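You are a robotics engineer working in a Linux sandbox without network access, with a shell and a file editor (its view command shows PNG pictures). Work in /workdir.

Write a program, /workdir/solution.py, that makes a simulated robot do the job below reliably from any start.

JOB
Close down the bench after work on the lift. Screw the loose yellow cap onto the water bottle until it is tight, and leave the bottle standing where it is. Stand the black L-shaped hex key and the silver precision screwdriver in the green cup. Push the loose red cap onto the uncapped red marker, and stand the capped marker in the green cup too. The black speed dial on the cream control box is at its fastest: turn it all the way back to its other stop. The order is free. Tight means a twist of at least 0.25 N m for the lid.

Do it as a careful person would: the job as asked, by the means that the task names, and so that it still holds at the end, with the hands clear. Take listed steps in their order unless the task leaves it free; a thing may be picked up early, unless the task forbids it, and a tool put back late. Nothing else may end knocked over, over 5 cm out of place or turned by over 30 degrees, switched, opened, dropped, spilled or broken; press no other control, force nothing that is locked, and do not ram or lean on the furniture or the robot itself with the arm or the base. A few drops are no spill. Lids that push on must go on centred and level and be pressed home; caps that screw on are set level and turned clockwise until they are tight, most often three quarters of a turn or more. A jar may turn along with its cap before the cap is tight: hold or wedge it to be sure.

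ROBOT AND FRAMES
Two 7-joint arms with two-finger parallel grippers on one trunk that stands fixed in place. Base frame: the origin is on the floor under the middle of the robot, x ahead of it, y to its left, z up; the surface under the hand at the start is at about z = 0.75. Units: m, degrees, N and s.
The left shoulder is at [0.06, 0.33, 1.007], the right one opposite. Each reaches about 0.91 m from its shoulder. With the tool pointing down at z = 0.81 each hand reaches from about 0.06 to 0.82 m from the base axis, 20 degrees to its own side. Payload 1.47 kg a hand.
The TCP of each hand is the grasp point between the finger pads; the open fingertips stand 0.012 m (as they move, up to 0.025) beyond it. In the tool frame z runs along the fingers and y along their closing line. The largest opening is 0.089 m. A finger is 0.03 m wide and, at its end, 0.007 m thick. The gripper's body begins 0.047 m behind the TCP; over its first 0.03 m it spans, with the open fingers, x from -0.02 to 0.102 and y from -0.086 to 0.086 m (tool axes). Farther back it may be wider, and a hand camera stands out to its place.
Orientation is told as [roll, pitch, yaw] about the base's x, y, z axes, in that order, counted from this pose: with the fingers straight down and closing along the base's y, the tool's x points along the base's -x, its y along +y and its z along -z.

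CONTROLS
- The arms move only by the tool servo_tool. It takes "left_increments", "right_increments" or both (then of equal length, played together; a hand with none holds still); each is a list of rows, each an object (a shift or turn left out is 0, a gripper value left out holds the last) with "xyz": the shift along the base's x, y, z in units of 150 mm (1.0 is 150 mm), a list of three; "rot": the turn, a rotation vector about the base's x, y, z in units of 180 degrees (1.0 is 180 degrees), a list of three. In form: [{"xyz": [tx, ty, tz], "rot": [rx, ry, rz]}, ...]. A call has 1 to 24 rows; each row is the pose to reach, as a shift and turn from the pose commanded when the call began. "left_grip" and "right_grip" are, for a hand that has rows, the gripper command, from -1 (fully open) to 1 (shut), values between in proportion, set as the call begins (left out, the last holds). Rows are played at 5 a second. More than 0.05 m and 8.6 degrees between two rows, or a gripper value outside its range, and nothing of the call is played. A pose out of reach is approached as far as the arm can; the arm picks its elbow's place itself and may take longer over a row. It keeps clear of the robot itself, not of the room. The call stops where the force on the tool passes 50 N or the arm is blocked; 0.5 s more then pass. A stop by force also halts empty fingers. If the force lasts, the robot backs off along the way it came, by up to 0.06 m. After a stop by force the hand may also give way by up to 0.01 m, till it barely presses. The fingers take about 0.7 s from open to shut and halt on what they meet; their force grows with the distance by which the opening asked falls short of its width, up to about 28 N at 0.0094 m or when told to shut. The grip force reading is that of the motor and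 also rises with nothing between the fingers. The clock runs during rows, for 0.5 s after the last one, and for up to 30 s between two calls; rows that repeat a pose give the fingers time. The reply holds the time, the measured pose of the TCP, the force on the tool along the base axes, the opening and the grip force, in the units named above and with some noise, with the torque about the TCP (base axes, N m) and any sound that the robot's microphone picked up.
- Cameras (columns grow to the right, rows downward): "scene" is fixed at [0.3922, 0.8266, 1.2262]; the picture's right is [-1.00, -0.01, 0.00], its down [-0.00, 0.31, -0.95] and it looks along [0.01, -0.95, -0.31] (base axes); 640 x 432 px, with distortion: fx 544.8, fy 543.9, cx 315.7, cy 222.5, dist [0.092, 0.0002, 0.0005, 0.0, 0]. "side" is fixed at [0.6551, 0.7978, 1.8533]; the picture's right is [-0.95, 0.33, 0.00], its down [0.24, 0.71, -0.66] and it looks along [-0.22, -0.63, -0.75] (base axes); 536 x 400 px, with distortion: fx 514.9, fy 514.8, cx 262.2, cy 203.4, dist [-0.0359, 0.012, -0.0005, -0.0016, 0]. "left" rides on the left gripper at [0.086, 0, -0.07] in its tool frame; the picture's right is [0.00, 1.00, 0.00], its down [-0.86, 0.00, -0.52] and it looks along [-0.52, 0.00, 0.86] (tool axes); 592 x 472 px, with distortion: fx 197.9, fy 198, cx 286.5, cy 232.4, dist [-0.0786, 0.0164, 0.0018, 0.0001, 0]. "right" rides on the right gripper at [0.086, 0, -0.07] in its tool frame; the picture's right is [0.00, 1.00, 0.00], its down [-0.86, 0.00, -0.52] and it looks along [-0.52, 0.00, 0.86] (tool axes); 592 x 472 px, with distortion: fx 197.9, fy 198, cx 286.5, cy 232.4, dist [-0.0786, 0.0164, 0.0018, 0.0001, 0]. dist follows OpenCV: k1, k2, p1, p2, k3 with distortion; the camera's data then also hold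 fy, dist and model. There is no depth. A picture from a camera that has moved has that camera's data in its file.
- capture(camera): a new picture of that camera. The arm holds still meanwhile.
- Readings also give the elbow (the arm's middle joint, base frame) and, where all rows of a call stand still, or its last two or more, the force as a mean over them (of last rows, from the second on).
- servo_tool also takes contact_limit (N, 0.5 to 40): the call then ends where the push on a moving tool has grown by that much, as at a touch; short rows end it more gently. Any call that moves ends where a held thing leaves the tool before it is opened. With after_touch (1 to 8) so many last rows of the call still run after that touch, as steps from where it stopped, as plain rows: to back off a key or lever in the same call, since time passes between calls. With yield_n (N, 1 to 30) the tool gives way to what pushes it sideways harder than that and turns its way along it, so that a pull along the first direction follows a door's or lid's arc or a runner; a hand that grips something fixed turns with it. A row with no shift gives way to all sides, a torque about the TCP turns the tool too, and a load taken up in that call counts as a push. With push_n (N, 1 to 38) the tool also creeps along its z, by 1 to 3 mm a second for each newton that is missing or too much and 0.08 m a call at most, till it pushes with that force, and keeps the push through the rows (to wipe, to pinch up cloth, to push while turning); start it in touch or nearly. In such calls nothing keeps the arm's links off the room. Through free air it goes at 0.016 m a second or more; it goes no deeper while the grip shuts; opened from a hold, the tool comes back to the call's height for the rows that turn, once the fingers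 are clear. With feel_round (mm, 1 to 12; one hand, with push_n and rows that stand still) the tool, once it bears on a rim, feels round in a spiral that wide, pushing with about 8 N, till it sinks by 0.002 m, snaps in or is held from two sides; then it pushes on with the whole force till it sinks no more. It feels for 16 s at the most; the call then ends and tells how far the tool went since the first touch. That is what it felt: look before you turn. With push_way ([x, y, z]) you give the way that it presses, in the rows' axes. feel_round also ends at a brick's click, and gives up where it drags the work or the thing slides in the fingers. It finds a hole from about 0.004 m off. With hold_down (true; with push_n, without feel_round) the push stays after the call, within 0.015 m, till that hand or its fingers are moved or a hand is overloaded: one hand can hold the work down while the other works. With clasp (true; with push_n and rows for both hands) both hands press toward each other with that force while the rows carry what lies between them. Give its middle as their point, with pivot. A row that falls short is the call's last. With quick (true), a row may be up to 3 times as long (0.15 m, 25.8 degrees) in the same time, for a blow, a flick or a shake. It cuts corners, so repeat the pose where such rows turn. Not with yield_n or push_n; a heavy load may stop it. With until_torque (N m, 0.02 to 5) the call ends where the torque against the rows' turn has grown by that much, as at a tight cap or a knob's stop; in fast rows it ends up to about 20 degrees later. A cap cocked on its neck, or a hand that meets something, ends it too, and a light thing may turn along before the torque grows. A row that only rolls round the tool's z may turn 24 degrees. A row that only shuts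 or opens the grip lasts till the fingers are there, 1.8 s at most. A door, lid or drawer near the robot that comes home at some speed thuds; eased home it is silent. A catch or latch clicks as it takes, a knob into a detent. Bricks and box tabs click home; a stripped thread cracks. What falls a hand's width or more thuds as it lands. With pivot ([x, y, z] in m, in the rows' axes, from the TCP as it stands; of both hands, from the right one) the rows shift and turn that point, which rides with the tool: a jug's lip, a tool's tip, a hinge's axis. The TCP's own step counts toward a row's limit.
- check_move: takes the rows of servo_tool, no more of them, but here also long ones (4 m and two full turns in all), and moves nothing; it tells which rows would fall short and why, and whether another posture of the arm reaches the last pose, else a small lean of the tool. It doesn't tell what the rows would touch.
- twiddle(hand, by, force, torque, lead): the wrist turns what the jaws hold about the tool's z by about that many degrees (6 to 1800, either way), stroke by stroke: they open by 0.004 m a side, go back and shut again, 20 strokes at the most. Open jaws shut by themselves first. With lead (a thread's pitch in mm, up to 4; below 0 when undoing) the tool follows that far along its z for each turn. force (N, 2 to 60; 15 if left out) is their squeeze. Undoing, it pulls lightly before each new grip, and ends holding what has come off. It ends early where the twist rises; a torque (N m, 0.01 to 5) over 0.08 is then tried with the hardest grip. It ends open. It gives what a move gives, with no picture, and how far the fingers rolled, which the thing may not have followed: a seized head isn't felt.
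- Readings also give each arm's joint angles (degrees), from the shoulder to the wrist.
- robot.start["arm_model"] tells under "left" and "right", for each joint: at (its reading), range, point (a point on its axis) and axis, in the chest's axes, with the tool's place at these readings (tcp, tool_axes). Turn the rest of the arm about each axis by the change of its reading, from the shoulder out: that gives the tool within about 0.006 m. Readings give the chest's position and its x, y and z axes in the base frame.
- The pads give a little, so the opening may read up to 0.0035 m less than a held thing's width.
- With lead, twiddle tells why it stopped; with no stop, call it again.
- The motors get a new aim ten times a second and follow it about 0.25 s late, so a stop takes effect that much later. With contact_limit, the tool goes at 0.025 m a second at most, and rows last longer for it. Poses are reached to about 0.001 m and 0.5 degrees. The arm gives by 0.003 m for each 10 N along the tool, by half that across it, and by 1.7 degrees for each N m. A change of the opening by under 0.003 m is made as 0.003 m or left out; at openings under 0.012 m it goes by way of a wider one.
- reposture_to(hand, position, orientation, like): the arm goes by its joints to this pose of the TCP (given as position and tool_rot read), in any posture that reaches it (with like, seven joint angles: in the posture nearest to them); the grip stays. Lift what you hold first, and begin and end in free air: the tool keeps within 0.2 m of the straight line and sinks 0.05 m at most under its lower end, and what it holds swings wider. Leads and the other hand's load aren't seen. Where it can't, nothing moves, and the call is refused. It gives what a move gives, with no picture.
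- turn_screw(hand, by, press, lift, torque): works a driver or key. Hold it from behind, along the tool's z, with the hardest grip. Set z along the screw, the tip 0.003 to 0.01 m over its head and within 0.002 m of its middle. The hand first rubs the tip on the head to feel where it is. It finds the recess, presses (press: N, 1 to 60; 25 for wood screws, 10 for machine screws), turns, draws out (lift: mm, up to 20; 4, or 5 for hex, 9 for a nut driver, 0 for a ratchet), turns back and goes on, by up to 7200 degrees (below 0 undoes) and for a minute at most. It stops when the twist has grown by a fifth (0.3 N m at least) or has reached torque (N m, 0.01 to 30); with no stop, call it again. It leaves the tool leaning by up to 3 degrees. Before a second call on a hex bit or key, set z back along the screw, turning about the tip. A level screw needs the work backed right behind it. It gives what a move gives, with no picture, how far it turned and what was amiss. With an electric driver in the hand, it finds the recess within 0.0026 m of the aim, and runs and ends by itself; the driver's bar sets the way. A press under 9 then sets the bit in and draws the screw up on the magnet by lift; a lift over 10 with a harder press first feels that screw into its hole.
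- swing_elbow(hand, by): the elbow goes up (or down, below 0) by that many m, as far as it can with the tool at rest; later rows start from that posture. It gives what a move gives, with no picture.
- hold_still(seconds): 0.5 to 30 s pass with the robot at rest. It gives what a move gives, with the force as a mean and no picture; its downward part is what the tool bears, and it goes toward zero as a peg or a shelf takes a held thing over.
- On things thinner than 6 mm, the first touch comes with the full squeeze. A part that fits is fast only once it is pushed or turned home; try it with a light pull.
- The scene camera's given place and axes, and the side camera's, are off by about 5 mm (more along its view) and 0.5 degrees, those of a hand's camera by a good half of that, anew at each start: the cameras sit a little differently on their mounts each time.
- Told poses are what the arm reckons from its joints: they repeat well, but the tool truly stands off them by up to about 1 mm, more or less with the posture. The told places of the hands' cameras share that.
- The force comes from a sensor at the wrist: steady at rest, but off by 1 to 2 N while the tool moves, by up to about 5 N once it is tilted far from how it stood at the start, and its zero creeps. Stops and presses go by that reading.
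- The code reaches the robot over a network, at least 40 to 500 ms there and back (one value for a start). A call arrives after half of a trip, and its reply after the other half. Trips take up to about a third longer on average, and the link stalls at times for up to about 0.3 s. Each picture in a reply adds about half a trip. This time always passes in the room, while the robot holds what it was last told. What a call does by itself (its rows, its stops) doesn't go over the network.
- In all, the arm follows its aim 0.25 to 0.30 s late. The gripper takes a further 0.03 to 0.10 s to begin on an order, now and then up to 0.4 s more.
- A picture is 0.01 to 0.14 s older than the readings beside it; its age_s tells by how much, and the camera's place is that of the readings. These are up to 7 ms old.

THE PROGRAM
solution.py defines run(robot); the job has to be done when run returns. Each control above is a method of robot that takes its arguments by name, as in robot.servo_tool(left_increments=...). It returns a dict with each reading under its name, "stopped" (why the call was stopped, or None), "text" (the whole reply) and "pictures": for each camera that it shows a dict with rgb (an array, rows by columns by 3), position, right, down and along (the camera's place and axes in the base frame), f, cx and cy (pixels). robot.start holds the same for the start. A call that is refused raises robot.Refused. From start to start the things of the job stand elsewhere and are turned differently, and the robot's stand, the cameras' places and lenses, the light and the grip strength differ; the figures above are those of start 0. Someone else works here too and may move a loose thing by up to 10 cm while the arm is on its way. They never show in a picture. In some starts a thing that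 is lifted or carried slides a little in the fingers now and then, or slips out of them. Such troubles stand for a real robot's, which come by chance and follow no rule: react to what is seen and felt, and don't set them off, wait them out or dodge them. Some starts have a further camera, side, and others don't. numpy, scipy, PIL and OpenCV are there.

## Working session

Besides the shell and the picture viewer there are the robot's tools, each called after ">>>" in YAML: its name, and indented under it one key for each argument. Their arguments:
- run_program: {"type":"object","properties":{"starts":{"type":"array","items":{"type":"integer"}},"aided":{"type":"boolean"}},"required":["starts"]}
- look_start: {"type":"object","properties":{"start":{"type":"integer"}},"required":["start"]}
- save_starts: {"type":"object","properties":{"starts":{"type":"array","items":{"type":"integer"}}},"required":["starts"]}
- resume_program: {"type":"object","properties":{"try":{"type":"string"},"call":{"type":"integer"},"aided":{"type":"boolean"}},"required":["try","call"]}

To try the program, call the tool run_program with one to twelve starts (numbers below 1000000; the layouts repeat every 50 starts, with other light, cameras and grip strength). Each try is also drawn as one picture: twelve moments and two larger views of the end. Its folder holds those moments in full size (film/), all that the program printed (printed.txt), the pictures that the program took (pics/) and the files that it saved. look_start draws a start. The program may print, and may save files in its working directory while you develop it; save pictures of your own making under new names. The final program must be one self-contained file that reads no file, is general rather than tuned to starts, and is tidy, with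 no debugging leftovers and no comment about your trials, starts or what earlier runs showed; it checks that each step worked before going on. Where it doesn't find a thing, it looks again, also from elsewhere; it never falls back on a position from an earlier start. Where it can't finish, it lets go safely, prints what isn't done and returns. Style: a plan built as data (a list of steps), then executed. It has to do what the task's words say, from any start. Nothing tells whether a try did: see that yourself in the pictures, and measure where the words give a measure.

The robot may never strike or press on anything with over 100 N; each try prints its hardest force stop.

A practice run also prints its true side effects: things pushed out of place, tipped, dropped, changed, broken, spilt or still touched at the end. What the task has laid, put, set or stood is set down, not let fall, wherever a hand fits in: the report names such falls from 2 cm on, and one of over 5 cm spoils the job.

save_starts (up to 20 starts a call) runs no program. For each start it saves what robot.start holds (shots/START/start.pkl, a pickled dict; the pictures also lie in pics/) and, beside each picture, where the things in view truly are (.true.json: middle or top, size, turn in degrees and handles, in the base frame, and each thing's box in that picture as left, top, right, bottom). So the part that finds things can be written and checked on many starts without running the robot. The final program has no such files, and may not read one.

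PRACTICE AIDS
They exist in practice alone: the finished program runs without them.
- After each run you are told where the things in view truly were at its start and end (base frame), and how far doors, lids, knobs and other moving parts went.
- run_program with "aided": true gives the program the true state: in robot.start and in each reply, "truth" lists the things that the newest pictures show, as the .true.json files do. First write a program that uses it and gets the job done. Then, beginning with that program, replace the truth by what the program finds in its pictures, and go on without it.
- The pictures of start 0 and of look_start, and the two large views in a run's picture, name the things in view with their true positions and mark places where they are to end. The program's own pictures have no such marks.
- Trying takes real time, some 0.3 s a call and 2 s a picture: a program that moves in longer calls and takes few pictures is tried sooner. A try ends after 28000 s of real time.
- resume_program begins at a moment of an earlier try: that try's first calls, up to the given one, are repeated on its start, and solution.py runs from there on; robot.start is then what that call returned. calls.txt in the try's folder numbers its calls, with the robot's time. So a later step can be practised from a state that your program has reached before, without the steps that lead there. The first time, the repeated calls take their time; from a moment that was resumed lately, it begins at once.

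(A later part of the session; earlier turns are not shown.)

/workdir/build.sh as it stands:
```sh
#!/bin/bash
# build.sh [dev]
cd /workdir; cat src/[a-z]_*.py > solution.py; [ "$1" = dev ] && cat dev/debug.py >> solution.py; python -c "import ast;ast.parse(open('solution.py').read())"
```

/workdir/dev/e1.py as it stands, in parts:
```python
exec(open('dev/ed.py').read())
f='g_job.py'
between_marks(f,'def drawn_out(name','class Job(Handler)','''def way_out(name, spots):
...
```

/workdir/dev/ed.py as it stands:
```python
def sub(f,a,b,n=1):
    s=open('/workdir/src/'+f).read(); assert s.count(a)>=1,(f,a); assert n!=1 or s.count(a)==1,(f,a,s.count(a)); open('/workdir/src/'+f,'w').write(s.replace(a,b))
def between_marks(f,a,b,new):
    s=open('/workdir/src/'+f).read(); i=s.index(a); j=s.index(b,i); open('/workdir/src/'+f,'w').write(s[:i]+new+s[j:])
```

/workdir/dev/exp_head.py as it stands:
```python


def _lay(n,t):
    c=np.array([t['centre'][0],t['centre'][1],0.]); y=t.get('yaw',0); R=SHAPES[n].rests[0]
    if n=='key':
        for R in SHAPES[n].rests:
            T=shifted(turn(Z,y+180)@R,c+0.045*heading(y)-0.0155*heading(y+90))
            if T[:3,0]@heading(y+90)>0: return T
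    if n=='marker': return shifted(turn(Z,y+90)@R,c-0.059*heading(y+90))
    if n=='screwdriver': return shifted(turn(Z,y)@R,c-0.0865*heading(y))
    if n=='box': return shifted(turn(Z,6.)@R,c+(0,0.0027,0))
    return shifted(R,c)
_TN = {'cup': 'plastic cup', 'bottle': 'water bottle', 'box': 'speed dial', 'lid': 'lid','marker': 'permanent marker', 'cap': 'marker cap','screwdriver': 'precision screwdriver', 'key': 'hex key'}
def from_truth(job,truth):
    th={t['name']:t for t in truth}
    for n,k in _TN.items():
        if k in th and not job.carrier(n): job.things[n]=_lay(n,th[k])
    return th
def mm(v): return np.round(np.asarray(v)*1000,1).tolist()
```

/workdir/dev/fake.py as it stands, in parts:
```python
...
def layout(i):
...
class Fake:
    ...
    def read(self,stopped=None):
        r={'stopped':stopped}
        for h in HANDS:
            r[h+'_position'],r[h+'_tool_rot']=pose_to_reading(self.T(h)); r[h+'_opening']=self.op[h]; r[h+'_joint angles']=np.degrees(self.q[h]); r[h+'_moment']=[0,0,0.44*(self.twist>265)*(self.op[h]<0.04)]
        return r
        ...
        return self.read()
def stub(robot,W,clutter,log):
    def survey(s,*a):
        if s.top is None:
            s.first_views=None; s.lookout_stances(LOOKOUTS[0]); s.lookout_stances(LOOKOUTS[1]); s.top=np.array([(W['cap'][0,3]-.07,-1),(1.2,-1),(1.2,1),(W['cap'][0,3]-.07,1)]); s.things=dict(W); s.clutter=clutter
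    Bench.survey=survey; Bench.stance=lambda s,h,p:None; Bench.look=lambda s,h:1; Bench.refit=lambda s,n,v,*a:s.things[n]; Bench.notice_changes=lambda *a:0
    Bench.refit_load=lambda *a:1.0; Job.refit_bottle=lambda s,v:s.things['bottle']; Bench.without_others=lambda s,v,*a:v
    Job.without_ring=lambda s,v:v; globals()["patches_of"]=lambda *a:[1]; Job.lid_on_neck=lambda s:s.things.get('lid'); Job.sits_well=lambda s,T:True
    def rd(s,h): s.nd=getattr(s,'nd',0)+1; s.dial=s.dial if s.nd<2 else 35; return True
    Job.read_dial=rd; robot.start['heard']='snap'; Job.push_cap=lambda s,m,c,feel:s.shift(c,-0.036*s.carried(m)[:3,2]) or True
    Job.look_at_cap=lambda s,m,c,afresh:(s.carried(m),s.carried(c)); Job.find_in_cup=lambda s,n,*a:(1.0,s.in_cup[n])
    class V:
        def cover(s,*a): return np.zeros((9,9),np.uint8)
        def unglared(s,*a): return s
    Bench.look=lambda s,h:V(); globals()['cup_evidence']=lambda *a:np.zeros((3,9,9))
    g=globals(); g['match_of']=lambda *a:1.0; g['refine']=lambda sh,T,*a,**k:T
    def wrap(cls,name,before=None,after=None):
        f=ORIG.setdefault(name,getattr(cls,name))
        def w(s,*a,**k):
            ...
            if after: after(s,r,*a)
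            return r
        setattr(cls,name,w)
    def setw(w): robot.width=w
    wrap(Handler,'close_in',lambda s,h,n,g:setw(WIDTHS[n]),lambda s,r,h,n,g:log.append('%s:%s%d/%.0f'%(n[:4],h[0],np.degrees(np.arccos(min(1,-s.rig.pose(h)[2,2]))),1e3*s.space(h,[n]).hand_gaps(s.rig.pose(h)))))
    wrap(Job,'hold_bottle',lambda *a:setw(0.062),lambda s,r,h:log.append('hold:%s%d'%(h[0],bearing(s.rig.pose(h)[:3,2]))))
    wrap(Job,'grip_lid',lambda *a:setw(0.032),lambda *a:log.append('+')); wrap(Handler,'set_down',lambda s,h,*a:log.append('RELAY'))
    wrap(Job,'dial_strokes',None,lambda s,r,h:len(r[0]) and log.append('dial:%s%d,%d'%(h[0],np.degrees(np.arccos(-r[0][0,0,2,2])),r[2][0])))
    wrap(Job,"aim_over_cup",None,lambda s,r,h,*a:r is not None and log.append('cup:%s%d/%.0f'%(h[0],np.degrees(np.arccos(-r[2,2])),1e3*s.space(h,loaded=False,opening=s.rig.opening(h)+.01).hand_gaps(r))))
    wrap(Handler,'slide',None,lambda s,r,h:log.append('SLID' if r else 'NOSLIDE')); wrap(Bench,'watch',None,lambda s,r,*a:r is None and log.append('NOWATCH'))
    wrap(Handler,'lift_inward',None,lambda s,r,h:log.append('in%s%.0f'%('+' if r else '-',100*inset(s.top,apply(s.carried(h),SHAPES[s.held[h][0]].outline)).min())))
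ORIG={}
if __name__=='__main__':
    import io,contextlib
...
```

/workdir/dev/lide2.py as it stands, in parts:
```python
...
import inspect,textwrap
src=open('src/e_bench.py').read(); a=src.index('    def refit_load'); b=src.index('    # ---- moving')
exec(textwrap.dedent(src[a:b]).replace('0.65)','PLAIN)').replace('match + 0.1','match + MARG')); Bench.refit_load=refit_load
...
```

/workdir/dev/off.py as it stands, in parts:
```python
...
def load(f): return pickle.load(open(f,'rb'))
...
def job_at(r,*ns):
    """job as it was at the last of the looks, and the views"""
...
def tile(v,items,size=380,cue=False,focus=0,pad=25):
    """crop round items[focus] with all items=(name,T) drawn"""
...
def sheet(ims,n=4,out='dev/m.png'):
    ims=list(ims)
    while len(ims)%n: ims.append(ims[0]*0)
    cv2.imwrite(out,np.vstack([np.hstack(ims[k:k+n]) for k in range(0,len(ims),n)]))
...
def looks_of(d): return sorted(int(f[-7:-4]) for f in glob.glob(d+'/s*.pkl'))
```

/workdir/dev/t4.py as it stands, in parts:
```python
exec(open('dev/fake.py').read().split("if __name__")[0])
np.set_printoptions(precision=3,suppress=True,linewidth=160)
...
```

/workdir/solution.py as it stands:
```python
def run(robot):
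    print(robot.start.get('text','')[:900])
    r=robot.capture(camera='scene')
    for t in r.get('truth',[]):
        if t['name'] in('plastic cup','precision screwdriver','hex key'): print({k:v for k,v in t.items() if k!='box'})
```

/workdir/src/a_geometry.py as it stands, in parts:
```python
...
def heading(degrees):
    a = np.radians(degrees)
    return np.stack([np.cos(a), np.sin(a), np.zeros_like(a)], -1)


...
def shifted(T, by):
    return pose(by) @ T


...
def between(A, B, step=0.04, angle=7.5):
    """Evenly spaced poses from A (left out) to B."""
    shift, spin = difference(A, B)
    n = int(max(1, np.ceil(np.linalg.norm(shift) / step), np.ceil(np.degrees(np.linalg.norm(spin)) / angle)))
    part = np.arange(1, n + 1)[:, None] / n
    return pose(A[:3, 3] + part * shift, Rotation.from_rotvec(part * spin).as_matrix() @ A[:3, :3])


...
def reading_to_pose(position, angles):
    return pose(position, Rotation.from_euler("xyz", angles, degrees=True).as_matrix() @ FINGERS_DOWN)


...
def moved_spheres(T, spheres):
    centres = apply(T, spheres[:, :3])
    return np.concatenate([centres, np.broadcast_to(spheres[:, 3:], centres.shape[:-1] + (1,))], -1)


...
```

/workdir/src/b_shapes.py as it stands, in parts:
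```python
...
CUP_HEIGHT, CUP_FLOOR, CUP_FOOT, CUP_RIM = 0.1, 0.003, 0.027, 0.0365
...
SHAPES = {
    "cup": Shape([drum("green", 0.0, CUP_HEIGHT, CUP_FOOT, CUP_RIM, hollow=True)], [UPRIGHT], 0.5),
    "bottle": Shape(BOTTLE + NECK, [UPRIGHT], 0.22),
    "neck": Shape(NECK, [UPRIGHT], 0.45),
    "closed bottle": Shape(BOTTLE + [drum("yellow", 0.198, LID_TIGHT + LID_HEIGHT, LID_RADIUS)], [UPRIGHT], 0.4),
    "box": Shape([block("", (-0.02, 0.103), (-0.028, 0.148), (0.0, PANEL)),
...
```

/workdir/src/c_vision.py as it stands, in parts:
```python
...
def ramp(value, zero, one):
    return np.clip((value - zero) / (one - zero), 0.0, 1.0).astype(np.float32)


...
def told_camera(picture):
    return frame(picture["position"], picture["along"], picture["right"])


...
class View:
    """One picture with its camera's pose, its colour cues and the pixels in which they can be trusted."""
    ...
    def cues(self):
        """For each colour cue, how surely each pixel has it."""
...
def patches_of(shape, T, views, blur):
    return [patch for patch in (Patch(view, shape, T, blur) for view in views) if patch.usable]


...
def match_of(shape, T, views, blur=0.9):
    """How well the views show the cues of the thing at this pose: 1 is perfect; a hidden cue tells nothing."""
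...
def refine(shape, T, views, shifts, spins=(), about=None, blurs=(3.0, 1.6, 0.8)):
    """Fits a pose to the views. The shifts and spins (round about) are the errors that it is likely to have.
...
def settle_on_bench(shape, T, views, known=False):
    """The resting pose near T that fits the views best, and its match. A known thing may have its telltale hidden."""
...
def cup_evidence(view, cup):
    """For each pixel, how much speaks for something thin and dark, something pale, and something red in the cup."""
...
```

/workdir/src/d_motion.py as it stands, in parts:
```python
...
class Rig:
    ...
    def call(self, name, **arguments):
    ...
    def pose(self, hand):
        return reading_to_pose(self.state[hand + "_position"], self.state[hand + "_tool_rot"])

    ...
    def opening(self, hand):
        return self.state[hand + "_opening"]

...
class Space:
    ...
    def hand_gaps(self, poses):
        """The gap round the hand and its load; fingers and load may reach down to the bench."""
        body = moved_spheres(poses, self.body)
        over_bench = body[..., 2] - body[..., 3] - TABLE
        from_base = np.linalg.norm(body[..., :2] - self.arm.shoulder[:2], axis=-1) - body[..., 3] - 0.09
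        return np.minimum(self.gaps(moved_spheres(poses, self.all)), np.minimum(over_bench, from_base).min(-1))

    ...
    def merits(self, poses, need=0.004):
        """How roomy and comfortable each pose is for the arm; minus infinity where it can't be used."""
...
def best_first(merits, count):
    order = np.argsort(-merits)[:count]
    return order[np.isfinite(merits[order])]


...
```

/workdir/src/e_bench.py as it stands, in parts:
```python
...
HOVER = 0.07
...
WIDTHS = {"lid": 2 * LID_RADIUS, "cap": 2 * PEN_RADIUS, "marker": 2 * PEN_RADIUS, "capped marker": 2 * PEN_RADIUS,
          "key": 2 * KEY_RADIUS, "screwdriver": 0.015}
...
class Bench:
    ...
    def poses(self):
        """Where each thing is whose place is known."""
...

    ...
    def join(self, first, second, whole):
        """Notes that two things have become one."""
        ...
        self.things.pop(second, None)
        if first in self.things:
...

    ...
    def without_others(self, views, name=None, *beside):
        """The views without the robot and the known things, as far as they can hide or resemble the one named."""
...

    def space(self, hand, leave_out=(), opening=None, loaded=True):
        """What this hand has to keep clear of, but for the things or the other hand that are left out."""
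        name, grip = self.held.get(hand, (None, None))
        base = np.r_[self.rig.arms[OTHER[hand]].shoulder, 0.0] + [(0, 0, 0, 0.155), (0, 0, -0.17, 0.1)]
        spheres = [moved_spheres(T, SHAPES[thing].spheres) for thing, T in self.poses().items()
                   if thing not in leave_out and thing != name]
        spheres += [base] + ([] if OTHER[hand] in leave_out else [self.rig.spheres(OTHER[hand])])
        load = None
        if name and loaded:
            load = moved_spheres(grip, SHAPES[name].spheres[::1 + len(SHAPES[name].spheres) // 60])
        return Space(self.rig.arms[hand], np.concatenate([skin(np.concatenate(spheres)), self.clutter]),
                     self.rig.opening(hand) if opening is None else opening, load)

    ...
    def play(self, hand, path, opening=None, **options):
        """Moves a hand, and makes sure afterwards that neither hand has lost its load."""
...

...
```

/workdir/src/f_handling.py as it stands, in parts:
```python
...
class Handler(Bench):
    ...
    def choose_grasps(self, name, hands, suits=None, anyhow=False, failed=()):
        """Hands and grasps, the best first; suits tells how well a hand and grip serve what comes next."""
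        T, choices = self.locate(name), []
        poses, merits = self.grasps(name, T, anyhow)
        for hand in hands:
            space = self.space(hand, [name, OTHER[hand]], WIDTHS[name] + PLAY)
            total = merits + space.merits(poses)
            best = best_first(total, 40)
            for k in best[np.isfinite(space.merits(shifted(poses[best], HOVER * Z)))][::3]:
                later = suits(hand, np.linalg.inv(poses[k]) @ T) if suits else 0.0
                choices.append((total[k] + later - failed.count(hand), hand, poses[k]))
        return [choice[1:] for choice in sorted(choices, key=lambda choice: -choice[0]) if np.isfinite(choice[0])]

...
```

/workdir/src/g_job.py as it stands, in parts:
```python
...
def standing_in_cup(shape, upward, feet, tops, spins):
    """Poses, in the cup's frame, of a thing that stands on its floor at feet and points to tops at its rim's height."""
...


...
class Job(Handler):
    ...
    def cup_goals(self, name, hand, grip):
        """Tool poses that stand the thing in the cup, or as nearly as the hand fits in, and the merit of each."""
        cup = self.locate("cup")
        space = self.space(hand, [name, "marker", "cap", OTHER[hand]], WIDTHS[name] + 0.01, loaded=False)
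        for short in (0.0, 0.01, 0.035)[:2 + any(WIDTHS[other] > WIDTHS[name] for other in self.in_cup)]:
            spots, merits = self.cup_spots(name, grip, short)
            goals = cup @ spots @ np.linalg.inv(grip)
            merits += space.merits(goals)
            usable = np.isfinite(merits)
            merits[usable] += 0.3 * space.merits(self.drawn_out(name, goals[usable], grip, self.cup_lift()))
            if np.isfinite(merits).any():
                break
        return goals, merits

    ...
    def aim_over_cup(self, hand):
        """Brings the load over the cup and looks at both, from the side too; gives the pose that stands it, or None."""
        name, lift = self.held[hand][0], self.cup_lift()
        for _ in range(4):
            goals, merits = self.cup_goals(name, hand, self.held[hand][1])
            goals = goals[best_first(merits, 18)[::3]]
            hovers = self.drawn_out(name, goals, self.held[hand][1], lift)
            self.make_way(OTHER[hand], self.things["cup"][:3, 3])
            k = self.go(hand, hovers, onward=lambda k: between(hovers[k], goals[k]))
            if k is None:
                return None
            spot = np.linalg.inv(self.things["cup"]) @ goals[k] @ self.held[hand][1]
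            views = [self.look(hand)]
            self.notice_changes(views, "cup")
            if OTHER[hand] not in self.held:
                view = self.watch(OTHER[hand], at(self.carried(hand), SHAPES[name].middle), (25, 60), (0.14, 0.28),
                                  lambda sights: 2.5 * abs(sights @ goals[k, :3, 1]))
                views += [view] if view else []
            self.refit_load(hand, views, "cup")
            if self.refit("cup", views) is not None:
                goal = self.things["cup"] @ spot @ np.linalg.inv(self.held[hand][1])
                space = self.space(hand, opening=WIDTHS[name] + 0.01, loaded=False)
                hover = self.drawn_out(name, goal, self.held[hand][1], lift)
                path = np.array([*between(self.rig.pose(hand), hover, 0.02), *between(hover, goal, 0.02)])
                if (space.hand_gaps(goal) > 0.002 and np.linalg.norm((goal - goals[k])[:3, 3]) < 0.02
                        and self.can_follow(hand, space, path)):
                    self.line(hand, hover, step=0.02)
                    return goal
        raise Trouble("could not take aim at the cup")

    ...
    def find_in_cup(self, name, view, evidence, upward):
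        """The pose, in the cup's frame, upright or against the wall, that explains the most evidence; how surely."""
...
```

```bash
cd /workdir; cat src/[a-z]_*.py > solution.py; cat >> solution.py <<'E'

def run(robot):
    S=dict(robot.start); rig=Rig.__new__(Rig); rig.robot,rig.state,rig.heard=robot,S,''
    def tell(w):
        r=rig.call('capture',camera='scene')
        print(w,np.round(rig.pose('right')[:3,3],3),[(t['name'][:9],t['centre']) for t in r.get('truth',[]) if t['name'] in('plastic cup','precision screwdriver')])
    rig.call('hold_still',seconds=0.5); tell('start')
    T=rig.pose('right'); G=reading_to_pose([0.4313,0.1009,0.8497],[-0.3,-10.8,179.4])
    for w,g,o in(('up',shifted(T,0.1*Z),0.034),('over',shifted(G,0.18*Z),None),('down',shifted(G,0.08*Z),None),('down',shifted(G,0.04*Z),None),('down',G,None)):
        rig.play('right',between(rig.pose('right'),g,0.02),o); tell(w)
E
cat > dev/t1.py <<'E'
exec(open('dev/off.py').read())
from PIL import Image
f='runs/039_start31/pics/185_right.json'; p=json.load(open(f)); p['rgb']=np.array(Image.open(f[:-5]+'.png').convert('RGB'))
class R: start=load('shots/31/start.pkl')
job=Job(R); v=View(p,told_camera(p),WOOD,[]); v.cues(); job.things['cup']=refine(SHAPES['cup'],shifted(SHAPES['cup'].rests[0],(0.4,0.185,0)),[v],(0.005*X,0.005*Y))
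ev=cup_evidence(v,job.things['cup']); ims=[]
for k in range(4):
    s,T=job.find_in_cup('screwdriver',v,ev,1.0); W=job.things['cup']@T; print('%.2f'%s,mm(W[:3,3]),mm(at(W,(0,0,0.166)))); ims.append(tile(v,[('cup',job.things['cup']),('screwdriver',W)],pad=50))
sheet(ims)
E
python dev/t1.py
```

```text
0.59 [400.1, 198.1, 754.5] [444.4, 166.4, 911.3]
0.60 [400.1, 199.5, 754.5] [444.2, 165.8, 910.9]
0.60 [391.5, 203.4, 754.8] [447.4, 164.8, 906.3]
0.62 [401.9, 196.5, 754.3] [442.7, 167.0, 912.5]
```

>>> resume_program:
  try: "039_start31"
  call: 153
  aided: true

```text
start 31: the program ran to its end; ended at 368 s after 12 calls; force stops 0; side effects: precision driver is still touched; picture: runs/044_start31/film.png
truly, at the start (base frame, m): water bottle middle [0.399, -0.055, 0.856], turned -23.0 degrees; hex key middle [0.55, 0.415, 0.752], turned -101.0 degrees; plastic cup middle [0.4, 0.182, 0.8], turned -156.0 degrees; permanent marker middle [0.449, 0.1, 0.759], turned -90.0 degrees; precision screwdriver middle [0.395, -0.21, 0.759], turned 86.0 degrees; speed dial middle [0.742, 0.097, 0.804], turned to 70.0 degrees (shut 0.0, open 70.0); marker cap middle [0.37, 0.261, 0.773], turned -90.0 degrees; usb stick middle [0.614, -0.017, 0.754], turned -20.0 degrees
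truly, at the end (base frame, m): water bottle middle [0.399, -0.055, 0.856], turned -23.0 degrees; plastic cup middle [0.395, 0.192, 0.802], turned -154.0 degrees; permanent marker middle [0.449, 0.1, 0.759], turned -90.0 degrees; precision screwdriver middle [0.415, 0.188, 0.834], turned -29.0 degrees; speed dial middle [0.742, 0.098, 0.804], turned to -0.0 degrees (shut 0.0, open 70.0); marker cap middle [0.37, 0.261, 0.773], turned -90.0 degrees; lid middle [0.399, -0.055, 0.96], turned -4.0 degrees; usb stick middle [0.614, -0.017, 0.754], turned -20.0 degrees; short test block middle [0.65, 0.3, 0.787], turned -93.0 degrees; probe button middle [0.74, 0.14, 0.798], slid to -0.0 (shut 0.0, open 0.003); down button middle [0.737, 0.173, 0.798], slid to -0.0 (shut 0.0, open 0.003); power switch middle [0.742, 0.219, 0.798], turned to 20.0 degrees (shut 0.0, open 20.0); cycle button middle [0.769, 0.143, 0.798], slid to -0.0 (shut 0.0, open 0.003); up button middle [0.766, 0.176, 0.798], slid to -0.0 (shut 0.0, open 0.003); jog box middle [0.778, 0.161, 0.773], turned -84.0 degrees; emergency stop middle [0.801, 0.104, 0.815], slid to 0.0 (shut 0.0, open 0.007)
truly, parts that move: speed dial turns from 0 (shut) to 70 (open) degrees: 70 at the start, -0 to 70 on the way, -0 at the end; down button slides from 0 (shut) to 3 (open) mm: -0 at the start, -0 to -0 on the way, -0 at the end; probe button slides from 0 (shut) to 3 (open) mm: -0 at the start, -0 to -0 on the way, -0 at the end; power switch turns from 0 (shut) to 20 (open) degrees: 20 at the start, 20 to 20 on the way, 20 at the end; up button slides from 0 (shut) to 3 (open) mm: -0 at the start, -0 to -0 on the way, -0 at the end; cycle button slides from 0 (shut) to 3 (open) mm: -0 at the start, -0 to -0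 on the way, -0 at the end; emergency stop slides from 0 (shut) to 7 (open) mm: 0 at the start, 0 to 0 on the way, 0 at the end
start [0.358 0.174 0.931] [('plastic c', [0.4, 0.185, 0.8]), ('precision', [0.421, 0.182, 0.836])]
up [0.358 0.173 1.031] [('plastic c', [0.4, 0.185, 0.8]), ('precision', [0.421, 0.182, 0.836])]
over [0.431 0.102 1.029] [('plastic c', [0.4, 0.185, 0.8]), ('precision', [0.421, 0.182, 0.836])]
down [0.431 0.101 0.93 ] [('plastic c', [0.4, 0.185, 0.8]), ('precision', [0.421, 0.182, 0.836])]
down [0.431 0.101 0.89 ] [('plastic c', [0.4, 0.185, 0.8]), ('precision', [0.421, 0.182, 0.836])]
down [0.437 0.104 0.862] [('plastic c', [0.395, 0.192, 0.802]), ('precision', [0.415, 0.188, 0.834])]
```

```bash
cd /workdir; ./build.sh dev; sed -n 196,428p src/c_vision.py; sed -n 60,113p src/b_shapes.py
```

```text
def level_grid(region, height, step):
    x, y = np.meshgrid(np.arange(region[0], region[1], step), np.arange(region[2], region[3], step))
    return np.stack([x, y, np.full_like(x, height)], -1)


def inset(outline, points):
    """How far the points lie, seen from above, inside a convex counterclockwise outline."""
    inward = unit(np.roll(outline, -1, 0) - outline)[:, ::-1] * (-1, 1)
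    return (points[..., :2] @ inward.T - np.sum(outline * inward, 1)).min(-1)


def pieces_of(name, T):
    return [apply(T, part.outline) for part in SHAPES[name].parts]


# ---------------------------------------------------------------- finding things

class Patch:
    """The bit of a view round a thing, in which drawings of the thing are compared with the cues."""
    FINE = 4

    def __init__(self, view, shape, T, blur):
        self.view, self.shape, self.blur = view, shape, blur
        points = apply(T, np.concatenate([part.outline for part in shape.parts if part.cue]))
        pixels = view.project(points)
        self.step = int(np.sqrt(np.prod(np.minimum(np.ptp(pixels, axis=0), 400)) / 9000)) + 1
        margin = (3 * blur + 4) * self.step
        self.low = np.maximum(pixels.min(0) - margin, 0).astype(int)
        self.size = ((np.minimum(pixels.max(0) + margin, view.seen.shape[::-1]) - self.low) // self.step).astype(int)
        self.pixel = self.step * view.depth(points.mean(0)) / view.picture["f"]
        self.usable = self.size.min() > 6 and view.depth(points).min() > 0.015
        if self.usable:
            seen = np.array([self.cut(view.trusted(cue)) for cue in shape.cues])
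            self.seen, drawn = seen * (1 - self.draw(T, shape.cues + ["clear"])[-1]), self.draw(T, shape.cues)
            reach = np.ones((2 * int(2 * blur + 2) + 1,) * 2, np.uint8)
            self.near = np.array([cv2.dilate((layer > 0).astype(np.uint8), reach) > 0 for layer in drawn])
            self.cues = self.smooth([self.cut(view.cues()[cue]) for cue in shape.cues])
            outlines = [[view.project(apply(T, part.outline)) for part in shape.parts if part.cue == cue]
                        for cue in shape.cues]
            whole = [min(sum(map(area_of, parts)), area_of(np.concatenate(parts))) for parts in outlines]
            self.shares = np.minimum((drawn * seen).sum((1, 2)) * self.step ** 2 / np.maximum(whole, 1.0), 1.0)
            self.share = self.shares.mean()
            self.usable = self.share > 0.12

    def cut(self, image):
        (u, v), (w, h) = self.low, self.size * self.step
        return cv2.resize(image[v:v + h, u:u + w], tuple(self.size), interpolation=cv2.INTER_AREA)

    def smooth(self, layers):
        return np.array([cv2.GaussianBlur(layer, (0, 0), self.blur) for layer in layers * self.seen]) * self.near

    def draw(self, T, cues):
        canvas = np.zeros(self.size[::-1] * self.FINE, np.uint8)
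        parts = [part for part in self.shape.parts if part.cue in cues]
        eye = at(np.linalg.inv(T), self.view.camera[:3, 3])
        for part in sorted(parts, key=lambda part: -np.linalg.norm(part.outline.mean(0) - eye)):
            pixels = self.view.project(apply(T, part.outline))
            paint(canvas, (pixels - self.low + 0.5) * self.FINE / self.step - 0.5, cues.index(part.cue) + 1)
        return np.array([cv2.resize((canvas == k + 1).astype(np.float32), tuple(self.size),
                                    interpolation=cv2.INTER_AREA) for k in range(len(cues))])

    def misfit(self, T):
        return (self.smooth(self.draw(T, self.shape.cues)) - self.cues)[self.near]

    def slack(self, T):
        """How the misfit changes with the likely errors of each cue's spread and strength."""
        drawn = self.draw(T, self.shape.cues)
        spread = np.hypot(*np.gradient(drawn, axis=(1, 2))) * (0.7 / self.step + 0.0007 / self.pixel)
        alone = np.eye(len(drawn))[:, :, None, None]
        return np.stack([self.smooth(change)[self.near] for change in (*(alone * spread), *(alone * 0.2 * drawn))], 1)

    def overlaps(self, T):
        """For each cue, what drawing and picture have in common over their union, a pixel's shift allowed."""
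        drawn = self.smooth(self.draw(T, self.shape.cues))
        tried = np.array([np.roll(drawn, shift, (1, 2)) for shift in itertools.product((-1, 0, 1), repeat=2)])
        return (np.minimum(tried, self.cues).sum((2, 3)) / (np.maximum(tried, self.cues).sum((2, 3)) + 1e-6)).max(0)


def patches_of(shape, T, views, blur):
    return [patch for patch in (Patch(view, shape, T, blur) for view in views) if patch.usable]


def best_views(shape, T, views, count=3):
    """Those of the views that show most of the thing, and from nearest."""
    def worth(patch):
        return patch.share ** 2 / np.linalg.norm(patch.view.camera[:3, 3] - at(T, shape.middle))
    return [patch.view for patch in sorted(patches_of(shape, T, views, 0.9), key=worth, reverse=True)[:count]]


def match_of(shape, T, views, blur=0.9):
    """How well the views show the cues of the thing at this pose: 1 is perfect; a hidden cue tells nothing."""
    shares, overlaps = np.full(len(shape.cues), 1e-6), np.zeros(len(shape.cues))
    for patch in patches_of(shape, T, views, blur):
        shares, overlaps = shares + patch.shares, overlaps + patch.shares * patch.overlaps(T)
    hidden = np.maximum(0.25 - shares, 0.0)
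    return float(np.exp(np.log((overlaps + hidden * 0.6 * shape.least_match) / (shares + hidden) + 1e-3).mean()))


def is_there(shape, T, views, least):
    """Whether one of the views has the thing's place in plain sight, and its cues there."""
    return any(patch.shares.min() > 0.5 and patch.overlaps(T).min() > least
               for patch in patches_of(shape, T, views, 1.6))


def refine(shape, T, views, shifts, spins=(), about=None, blurs=(3.0, 1.6, 0.8)):
    """Fits a pose to the views. The shifts and spins (round about) are the errors that it is likely to have.

    Besides, each view may see the thing shifted by the error of its own camera.
    """
    about = shape.middle if about is None else about
    centre, lever = at(T, about), np.linalg.norm(shape.outline - about, axis=1).max()
    twists = block_diag(np.reshape(shifts, (-1, 3)), np.reshape(spins, (-1, 3)))
    count, amounts, seeing = len(twists), np.zeros(len(twists) + 3 * len(views)), []
    for k, view in enumerate(views):
        sight = centre - view.camera[:3, 3]
        axes, distance = frame(centre, sight, view.camera[:3, 0])[:3, :3].T, np.linalg.norm(sight)
        pixel = distance / view.picture["f"]
        across, along = np.hypot(0.7 * pixel, 0.0005), np.hypot(2 * pixel * distance / lever, 0.002)
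        effects = np.pad(twists, ((0, 3 * len(views)), (0, 0)))
        effects[count + 3 * k:count + 3 * k + 3, :3] = axes * [[across], [across], [along]]
        probes = block_diag(axes * [[1], [1], [distance / lever]], unit(np.reshape(spins, (-1, 3))) / lever)
        seeing.append((view, effects, probes))

    def moved(twist):
        return pose(centre + twist[:3], Rotation.from_rotvec(twist[3:]).as_matrix()) @ pose(-centre) @ T

    def judge(tried):
        misfit = np.concatenate([patch.misfit(moved(tried @ effects)) for patch, effects in patches]) / NOISE
        excused = slack.T @ misfit
        return misfit, misfit @ misfit - excused @ excuse @ excused + tried @ tried

    for blur in blurs:
        patches, slopes, slacks, in_pixels = [], [], [], []
        for view, effects, probes in seeing:
            twist = amounts @ effects
            patch = Patch(view, shape, moved(twist), blur)
            if patch.usable:
                patches.append((patch, effects))
                in_pixels.append(effects @ np.linalg.pinv(patch.pixel * probes))
                changes = [patch.misfit(moved(twist + half)) - patch.misfit(moved(twist - half))
                           for half in 0.5 * patch.pixel * probes]
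                slopes.append((in_pixels[-1] @ changes).T / NOISE)
                slacks.append(patch.slack(moved(twist)) / NOISE)
        if not patches:
            break
        slack = block_diag(*slacks)
        J = np.hstack([np.vstack(slopes), slack])
        excuse, solver = (np.linalg.inv(M.T @ M + np.eye(M.shape[1])) for M in (slack, J))
        (misfit, cost), stride = judge(amounts), 2 * blur
        for _ in range(7):
            step = -(solver @ (J.T @ misfit + np.pad(amounts, (0, slack.shape[1]))))[:len(amounts)]
            pixels = np.abs(step @ np.hstack(in_pixels)).max() + 1e-9
            tried = amounts + step * min(1.0, stride / pixels)
            new_misfit, new_cost = judge(tried)
            if new_cost < cost:
                amounts, misfit, cost = tried, new_misfit, new_cost
            else:
                stride = min(stride, pixels) / 3
            if min(stride, pixels) < 0.05 * blur:
                break
    return moved(amounts[:count] @ twists)


def guesses(shape, rest, views, region, top, count):
    """Likely poses in the region, from plans of the cues that are searched with plans of the thing.

    They lie on the bench top within reach; steel keeps away from its ends, where dark things look like steel.
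    """
    step = 0.0025
    centred = shifted(rest, -at(rest, shape.middle) * (1, 1, 0))
    half = int(np.linalg.norm(apply(centred, shape.outline)[:, :2], axis=1).max() / step) + 5
    poses = turn(Z, np.arange(0, 360, 7.5 if shape.has_heading(rest) else 360)) @ centred
    scores = 1.0
    for cue in shape.cues:
        outlines = [part.outline for part in shape.parts if part.cue == cue]
        grid = level_grid(region, apply(rest, np.concatenate(outlines))[:, 2].mean(), step)
        values, trusted = np.swapaxes([view.at_points(cue, grid) for view in views], 0, 1)
        plan = cv2.GaussianBlur((values * trusted).sum(0) / np.maximum(trusted.sum(0), 0.7), (0, 0), 0.8)
        layers = []
        for T in poses:
            inside = np.zeros((2 * half + 1,) * 2, np.uint8)
            for outline in outlines:
                paint(inside, apply(T, outline)[:, :2] / step + half, 1)
            around = cv2.dilate(inside, np.ones((9, 9), np.uint8)) - cv2.dilate(inside, np.ones((3, 3), np.uint8))
            kernel = inside / inside.sum() - (1.8 if cue == "steel" else 1.0) * around / around.sum()
            layers.append(cv2.filter2D(plan, -1, kernel.astype(np.float32), borderType=cv2.BORDER_CONSTANT))
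        scores = scores * np.maximum(layers, 0.0)
    room = np.minimum(*(inset(top, grid + side * 0.025 * ("steel" in shape.cues) * Y) for side in (-1, 1)))
    best, found = scores.max(0) * (room > -0.005) * (np.hypot(*grid.T[:2]).T < WITHIN_REACH), []
    while len(found) < count and best.max() > 0.03 ** len(shape.cues):
        row, column = np.unravel_index(best.argmax(), best.shape)
        found.append(shifted(poses[scores[:, row, column].argmax()], grid[row, column] * (1, 1, 0)))
        cv2.circle(best, (int(column), int(row)), 12, 0.0, -1)
    return found


def settle_on_bench(shape, T, views, known=False):
    """The resting pose near T that fits the views best, and its match. A known thing may have its telltale hidden."""
    views = best_views(shape, T, views)
    T = refine(shape, T, views, (0.02 * X, 0.02 * Y), [0.3 * Z] * shape.has_heading(T))
    match = match_of(shape, T, views)
    if shape.telltale and (not known or any(patch.share > 0.3 for patch in patches_of(shape.telltale, T, views, 0.9))):
        match = np.sqrt(match * match_of(shape.telltale, T, views))
    return T, match


def end_for_end(shape, T):
    return turned(T, at(T, shape.spheres[:, :3].mean(0)), T[:3, 0] if abs(T[2, 2]) > 0.9 else Z, 180.0)


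def search(name, views, top, earlier, region=BENCH, last=None):
    """The pose at which the thing rests on the bench top, or None. Its last pose and an upright one are favoured.

    What the earlier views show as well was there when the thing was not, and only resembles it. With no last pose,
    the thing has to be in sight in more than one view.
    """
    shape = SHAPES[name]
    fits = [] if last is None else [(*settle_on_bench(shape, last, views, known=True), 0.06)]
    for rest in shape.rests if not fits or fits[0][1] < 0.7 else []:
        starts = guesses(shape, rest, views, region, top, 8)
        starts.sort(key=lambda T: -match_of(shape, T, best_views(shape, T, views), 1.5))
        fits += [(*settle_on_bench(shape, T, views), 0.0) for T in starts[:4 - len(shape.rests)]]
    fits = [fit for fit in fits if fit[2] or not is_there(shape, fit[0], earlier, 0.45 * fit[1])]
    if last is None:
        fits = [fit for fit in fits if sum(patch.shares.min() for patch in patches_of(shape, fit[0], views, 0.9)) > 1.4]
    T, match, _ = max(fits, key=lambda fit: fit[1] + fit[2] - 0.1 * shape.has_heading(fit[0]), default=(None, 0.0, 0.0))
    if match > 0.3 and shape.round and shape.has_heading(T):
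        other, other_match = settle_on_bench(shape, end_for_end(shape, T), views)
        if other_match > match + 0.03 * (last is not None):
            T, match = other, other_match
    return T if match >= max(shape.least_match, shape.least_first_match * (last is None)) else None



UPRIGHT = pose((0, 0, TABLE))
CUP_HEIGHT, CUP_FLOOR, CUP_FOOT, CUP_RIM = 0.1, 0.003, 0.027, 0.0365
BOTTLE_RADIUS, BOTTLE_HEIGHT = 0.032, 0.213
LID_RADIUS, LID_HEIGHT, LID_LOOSE, LID_TIGHT = 0.016, 0.013, 0.2065, 0.2035
PEN_RADIUS, NECK_RADIUS, BARREL_END, NECK_END, MARKER_LENGTH, CAP_LENGTH = 0.009, 0.006, 0.089, 0.108, 0.118, 0.046
CAP_END = BARREL_END + CAP_LENGTH
KEY_LENGTH, KEY_ARM, KEY_RADIUS = 0.0925, 0.0335, 0.0028
DRIVER_LENGTH, DRIVER_RADIUS = 0.166, 0.0083
PANEL, KEY_TOP, DIAL_TOP, DIAL_WIDTH, DIAL_SWING = 0.045, 0.0535, 0.065, 0.007, 35.0

BARREL = [drum("red", 0.0, 0.009, PEN_RADIUS), drum("pale", 0.009, 0.059, PEN_RADIUS),
          drum("red", 0.059, 0.064, PEN_RADIUS), drum("pale", 0.064, BARREL_END, PEN_RADIUS)]
NIB = [drum("red", BARREL_END, NECK_END, NECK_RADIUS), drum("red", NECK_END, MARKER_LENGTH, 0.0018)]
BOTTLE = [drum("", 0.0, 0.135, BOTTLE_RADIUS), drum("", 0.135, 0.196, BOTTLE_RADIUS, 0.013),
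          drum("label", 0.02, 0.145, BOTTLE_RADIUS - 0.002)]
NECK = [drum("yellow", 0.1976, 0.2018, 0.0152), drum("clear", 0.2018, BOTTLE_HEIGHT, 0.0135)]
LID = [drum("yellow", 0.0, 0.0105, 0.0157), drum("yellow", 0.0105, LID_HEIGHT, 0.0157, 0.0138)]
DRIVER = [drum("steel", 0.0, 0.005, 0.0045, 0.008), drum("steel", 0.005, 0.0555, DRIVER_RADIUS),
          drum("steel", 0.0555, 0.0645, 0.0077), drum("steel", 0.0645, 0.1215, 0.0075, 0.0062),
          drum("steel", 0.1215, 0.1385, 0.0055, 0.0022), drum("steel", 0.1385, DRIVER_LENGTH, 0.0011)]
STOP_BUTTON = pose((0.0598, 0, 0))

SHAPES = {
    "cup": Shape([drum("green", 0.0, CUP_HEIGHT, CUP_FOOT, CUP_RIM, hollow=True)], [UPRIGHT], 0.5),
    "bottle": Shape(BOTTLE + NECK, [UPRIGHT], 0.22),
    "neck": Shape(NECK, [UPRIGHT], 0.45),
    "closed bottle": Shape(BOTTLE + [drum("yellow", 0.198, LID_TIGHT + LID_HEIGHT, LID_RADIUS)], [UPRIGHT], 0.4),
    "box": Shape([block("", (-0.02, 0.103), (-0.028, 0.148), (0.0, PANEL)),
                  block("", (-0.001, 0.027), (0.113, 0.128), (PANEL, 0.056)),
                  block("", (0.023, 0.041), (0.033, 0.051), (PANEL, KEY_TOP)),
                  block("yellow", (-0.0063, 0.0117), (0.033, 0.051), (PANEL, KEY_TOP)),
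                  block("blue", (-0.0063, 0.0117), (0.0666, 0.0846), (PANEL, KEY_TOP)),
                  block("green", (0.023, 0.041), (0.0666, 0.0846), (PANEL, KEY_TOP)),
                  drum("yellow", PANEL - 0.0005, PANEL, 0.0225, place=STOP_BUTTON),
                  drum("red", PANEL, 0.065, 0.0075, place=STOP_BUTTON),
                  drum("red", 0.065, 0.075, 0.0175, 0.016, place=STOP_BUTTON),
                  drum("", 0.075, 0.082, 0.016, 0.01, place=STOP_BUTTON)], [UPRIGHT], 0.35, round=False),
    "lid": Shape(LID, [UPRIGHT, lying(LID_RADIUS)], least_first_match=0.72),
    "lid in hand": Shape(LID + [drum("clear", LID_HEIGHT - 0.0005, LID_HEIGHT, 0.0138)], []),
    "cap": Shape([drum("red", 0.0, CAP_LENGTH, PEN_RADIUS)], [UPRIGHT, lying(PEN_RADIUS)]),
    "marker": Shape(BARREL + NIB, [lying(PEN_RADIUS)], 0.42),
    "capped marker": Shape(BARREL + [drum("red", BARREL_END, CAP_END, PEN_RADIUS),
                                     drum("clear", CAP_END - 0.0005, CAP_END, PEN_RADIUS)], [lying(PEN_RADIUS)], 0.42),
    "key": Shape([drum("steel", 0.003, KEY_LENGTH, KEY_RADIUS),
                  drum("steel", 0.003, KEY_ARM, KEY_RADIUS, place=turn(Y, 90.0))],
                 [lying(KEY_RADIUS), lying(KEY_RADIUS, -Y)], 0.55, round=False,
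                 telltale=Shape([drum("clear", -0.005, KEY_LENGTH, 0.007),
                                 drum("steel", 0.007, KEY_ARM, KEY_RADIUS, place=turn(Y, 90.0))], [])),
    "screwdriver": Shape(DRIVER, [lying(0.0085)], 0.54,
                         telltale=Shape([drum("pale", 0.002, 0.0555, 0.0075),
                                         drum("pale", 0.0645, 0.1215, 0.007, 0.006),
                                         drum("pale", 0.1215, 0.1385, 0.0055, 0.0022)], [])),
}
```

```bash
cd /workdir; cat > dev/knocks.py <<'E'
"""knocks.py prefixes : when the cup or the bottle truly moved in dev runs"""
import sys,glob,pickle,re,numpy as np
exec(''.join(open(f).read() for f in sorted(glob.glob('src/[a-z]_*.py'))))
tot=0
for pre in sys.argv[1:]:
  for d in sorted(glob.glob(f'runs/{pre}_*')):
    fs=[f for f in sorted(glob.glob(d+'/s*.pkl')) if not f.endswith('900.pkl')]
    if not fs: continue
    tot+=1; last={}; out=[]
    steps=[(int(l[:3]),l[9:].strip()) for l in open(d+'/log.txt') if re.match(r'\s*\d+ +\d+ +(take|aim_over|check_in|hold_b|seat_lid|turn_dial|push_cap|set_down|close_in)',l)]
    for f in fs:
        n=int(f[-7:-4]); th=pickle.load(open(f,'rb'))['truth']
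        for k in ('plastic cup','water bottle'):
            if k in th:
                c=np.array(th[k]['centre'])
                if k in last and np.linalg.norm(c-last[k])>0.0055: out.append('%s %d:%s after %s'%(k[-6:],n,np.round(1e3*(c-last[k])).astype(int).tolist(),[s for m,s in steps if m<n][-1:]))
                last[k]=c
    if out: print(d[5:],'; '.join(out))
print(tot,'runs')
E
time python dev/knocks.py 030 031 032 033 034 035 036 037 038 040 2>&1 | cut -c1-330
```

```text
033_start64 ic cup 270:[-2, 8, 0] after ['aim_over_cup left']
033_start66 ic cup 274:[9, 6, 0] after ['aim_over_cup left']
034_start75 ic cup 141:[2, -7, 0] after ['aim_over_cup left']
037_start113 ic cup 252:[3, 16, 0] after ['aim_over_cup left']
79 runs
real	0m13.910s
user	0m4.000s
sys	0m3.307s
```

```bash
cd /workdir; python - <<'E'
exec(open('dev/ed.py').read())
between_marks('e_bench.py','    def space(self, hand,','        load = None','''    def space(self, hand, leave_out=(), opening=None, loaded=True, doubt=0.012):
        """What this hand has to keep clear of, but for the things or the other hand that are left out.

        What sticks out of the cup is thickened by doubt, as its lean is known only roughly.
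        """
        name, grip = self.held.get(hand, (None, None))
        base = np.r_[self.rig.arms[OTHER[hand]].shoulder, 0.0] + [(0, 0, 0, 0.155), (0, 0, -0.17, 0.1)]
        filled = {thing: moved_spheres(T, SHAPES[thing].spheres) for thing, T in self.poses().items()
                  if thing not in leave_out and thing != name}
        for thing in set(filled) & set(self.in_cup):
            filled[thing][:, 3] += doubt * ramp(filled[thing][:, 2] - TABLE, CUP_HEIGHT, CUP_HEIGHT + 0.05)
        spheres = [*filled.values(), base] + ([] if OTHER[hand] in leave_out else [self.rig.spheres(OTHER[hand])])
''')
sub('g_job.py','''        space = self.space(hand, [name, "marker", "cap", OTHER[hand]], WIDTHS[name] + 0.01, loaded=False)''','''        space = self.space(hand, [name, "marker", "cap", OTHER[hand]], WIDTHS[name] + 0.01, loaded=False, doubt=0.0)''')
sub('g_job.py','''                space = self.space(hand, opening=WIDTHS[name] + 0.01, loaded=False)''','''                space = self.space(hand, opening=WIDTHS[name] + 0.01, loaded=False, doubt=0.0)''')
sub('f_handling.py','''            total = merits + space.merits(poses)
            best = best_first(total, 40)
''','''            total = merits + space.merits(poses)
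            usable = np.isfinite(total)
            descents = shifted(poses[usable], HOVER * np.arange(0.5, 2.1, 0.5)[:, None, None] * Z)
            total[usable] += 100 * np.clip(space.hand_gaps(descents).min(0), -0.02, 0.014)
            best = best_first(total, 40)
''')
s=open('dev/fake.py').read()
s=s.replace("i<30","i<40").replace("Job.find_in_cup=lambda s,n,*a:(1.0,s.in_cup[n])","Job.find_in_cup=leaning")
s=s.replace("def stub(","""def leaning(s,n,*a):
    if n!='screwdriver' or 'capped marker' in s.in_cup: return 1.0,s.in_cup[n]
    r=np.random.default_rng(int(1e6*abs(s.things['cup'][0,3]))+SEED); a=r.uniform(0,360)
    return 1.0,standing_in_cup(SHAPES[n],1.0,heading(a+180+r.uniform(-70,70))*r.uniform(0,0.018),heading(a)*0.028,0.0)
SEED=int(sys.argv[2]) if len(sys.argv)>2 else 0
def stub(""")
s=s.replace("loaded=False,opening=s.rig.opening(h)+.01)","loaded=False,opening=s.rig.opening(h)+.01,doubt=0.0)")
open('dev/fake.py','w').write(s)
E
sed -n 12,15p src/c_vision.py; sed -n 1,58p src/b_shapes.py | grep -n "spheres" ; (python dev/fake.py "[31,36,33,30,32]" & python dev/fake.py "[34,35,37,38,39]"; wait) 2>&1 | cut -c1-260
```

```text
def ramp(value, zero, one):
    return np.clip((value - zero) / (one - zero), 0.0, 1.0).astype(np.float32)


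7:    """A convex piece of a thing: its colour cue, the points of its outline and spheres that fill it."""
10:    spheres: np.ndarray
19:        spheres = np.pad(wall.reshape(-1, 3), ((0, 0), (0, 1)))
22:        spheres = np.pad(np.stack([np.clip(rings[:, 0], low + inset, high - inset), rings[:, 1]], 1), ((0, 0), (2, 0)))
24:        spheres = np.pad(np.concatenate([wall[:, ::2] * (k, k, 1) for k in (0.3, 0.65, 1.0)], 1).reshape(-1, 3),
26:    return Part(cue, apply(place, wall[[0, -1]].reshape(-1, 3)), moved_spheres(place, spheres))
49:        self.spheres = np.concatenate([part.spheres for part in self.parts])
31 38s 132c 1352r 2j lid:r0/40 in-33 hold:l-127 + dial:l20,0 dial:r35,10 key:l46/31 in-22 cup:l33/9 scre:r18/13 in+13 cup:r69/4 mark:l18/9 in+13 cap:r0/14 in+12 cup:r4/14
34 58s 136c 1441r 2j lid:r0/40 in-33 hold:l-146 + dial:l17,0 dial:r17,0 key:r36/10 in-8 cup:r39/4 scre:l40/35 in+13 cup:l46/11 mark:r1/36 in+13 cap:l1/40 in+13 cup:l6/15
35 40s 132c 1334r 2j lid:r0/39 in-33 hold:l-119 + dial:l17,0 dial:r30,0 key:l47/16 in-13 cup:l30/8 scre:l23/38 in-13 cup:l61/8 mark:r6/15 in+13 cap:l12/40 in+13 cup:l20/16
36 68s 145c 1414r 3j lid:r0/40 in-33 hold:l-112 + dial:l17,0 dial:r22,0 key:l0/35 SLID key:l47/31 in-20 cup:l33/9 scre:l32/37 in+13 cup:l47/10 cap:r50/6 in-6 RELAY mark:l4/14 in+13 cup:r53/16
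     push the cap onto the marker: found no way to pick up the cap
     push the cap onto the marker: found no place to set down the cap
37 44s 133c 1345r 5j lid:r0/40 in-33 hold:l-112 + dial:l17,0 dial:r22,0 key:l47/31 in+13 cup:l36/9 scre:l23/38 in+12 cup:l51/4 mark:r6/24 in+14 cap:l8/33 in+13 cup:l8/15
33 40s 128c 1299r 1j lid:r0/40 in-33 hold:l-98 + dial:l21,6 dial:r34,0 key:l45/32 in-16 cup:l32/8 scre:l37/36 in+13 cup:l48/10 mark:r10/19 in+13 cap:l0/23 in+14 cup:l5/13
38 57s 132c 1327r 2j lid:r0/40 in-33 hold:l-142 + dial:l17,0 dial:r30,0 key:r48/31 in+13 cup:r33/8 scre:l17/16 in+4 cup:l53/5 mark:r9/38 in+13 cap:l13/34 in+13 cup:l17/15
30 55s 152c 1477r 4j lid:r0/40 in-33 hold:l-157 + dial:l17,0 dial:r22,0 key:r25/37 SLID key:l46/31 in-16 cup:l30/8 scre:l33/26 in-15 cup:l52/9 mark:r8/26 in+13 cap:l9/40 in+11 cup:l16/14
39 43s 135c 1382r 3j lid:r0/40 in-33 hold:l-142 + dial:l23,8 dial:r27,0 key:r54/12 in-21 cup:r30/10 scre:r35/30 in-15 cup:r47/9 mark:r1/31 in+13 cap:l0/14 in+14 cup:l7/14
32 50s 135c 1398r 2j lid:r0/28 in-33 hold:l-112 + dial:l21,6 dial:r34,0 key:l45/32 in-11 cup:l35/9 scre:r38/32 in-13 cup:r46/11 mark:r9/38 in+13 cap:l0/40 in+13 cup:l7/12
```

```bash
cd /workdir; cat > dev/cupnotice.py <<'E'
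exec(open('dev/off.py').read())
rng=np.random.default_rng(0); rows=[]; sh=SHAPES['cup']
for d in sorted(glob.glob('runs/038_*'))[:7]+sorted(glob.glob('runs/040_*'))[::2]:
    r=d[5:]
    for n in [n for n in looks_of(d) if 25<n<900][::2]:
        job,vs=job_at(r,n)
        if 'cup' not in job.things or 'plastic cup' not in job.truth: continue
        true=job.things['cup']; row=[]
        if np.linalg.norm(vs[0].camera[:3,3]-true[:3,3])>0.33: continue
        for s in (0,0.012,0.025,0.04):
            last=job.things['cup']=shifted(true,s*heading(rng.uniform(0,360))); clear=job.without_others(vs,'cup')
            ok=any(p.shares.min()>0.5 for p in patches_of(sh,last,clear,0.9)); m=match_of(sh,last,clear,1.6)
            T,m2=settle_on_bench(sh,last,clear,True) if ok else (last,0)
            row+=[ok,m,m2,1e3*np.linalg.norm((T-true)[:2,3])]
        rows.append(row)
R=np.array(rows,float); np.save('dev/cupnotice.npy',R); print(len(R))
for k,s in enumerate((0,12,25,40)):
    ok,m,m2,e=R[:,4*k:4*k+4].T; g=ok>0
    print(s,'in sight',g.sum(),'match pct',np.percentile(m[g],[0,5,25,50,75,95]).round(2),'after',np.percentile(m2[g],[0,5,50]).round(2),'err',np.percentile(e[g],[50,90,100]).round(1))
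E
time python dev/cupnotice.py
```

```text
102
0 in sight 62 match pct [0.77 0.84 0.9  0.95 0.96 0.97] after [0.78 0.85 0.95] err [1.4 3.  4.4]
12 in sight 63 match pct [0.52 0.64 0.7  0.74 0.81 0.87] after [0.75 0.78 0.94] err [ 1.7  4.3 10. ]
25 in sight 62 match pct [0.36 0.4  0.5  0.57 0.66 0.78] after [0.45 0.55 0.89] err [ 4.1 15.6 17.7]
40 in sight 61 match pct [0.23 0.29 0.34 0.4  0.58 0.7 ] after [0.28 0.4  0.78] err [15.  29.6 34.5]
real	0m23.303s
user	0m22.650s
sys	0m0.435s
```

```bash
cd /workdir; python - <<'E'
import sys; sys.argv=['x']
src=open('dev/fake.py').read().replace("if __name__=='__main__':","if 0:"); exec(src)
out=[]
for i in range(40):
    W,_=layout(i); c=W['cup'][:2,3]
    out.append((i,round(1e3*np.linalg.norm(W['cap'][:2,3]-c)),round(1e3*np.linalg.norm(at(W['marker'],(0,0,0.03))[:2]-c)),round(1e3*np.linalg.norm(at(W['marker'],(0,0,0.059))[:2]-c))))
print(sorted(out,key=lambda o:min(o[1:3])))
E
```

```text
[(36, 66, 152, 152), (26, 109, 70, 72), (14, 241, 75, 80), (39, 79, 133, 131), (31, 85, 84, 96), (27, 111, 104, 97), (10, 135, 105, 91), (9, 111, 194, 187), (37, 111, 112, 104), (30, 133, 112, 98), (22, 272, 113, 123), (12, 137, 116, 101), (0, 287, 120, 118), (6, 287, 120, 110), (23, 120, 185, 177), (8, 284, 122, 105), (18, 124, 144, 132), (4, 238, 148, 120), (25, 192, 152, 129), (17, 197, 153, 129), (16, 156, 254, 246), (3, 229, 158, 131), (5, 229, 158, 131), (21, 229, 158, 131), (33, 229, 158, 131), (24, 159, 225, 214), (34, 171, 161, 142), (20, 177, 163, 143), (29, 330, 167, 151), (11, 168, 170, 152), (13, 169, 182, 165), (1, 346, 180, 167), (7, 182, 224, 209), (35, 346, 185, 167), (38, 187, 211, 194), (19, 196, 204, 185), (2, 198, 204, 184), (28, 202, 270, 256), (15, 211, 276, 261), (32, 382, 216, 203)]
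```

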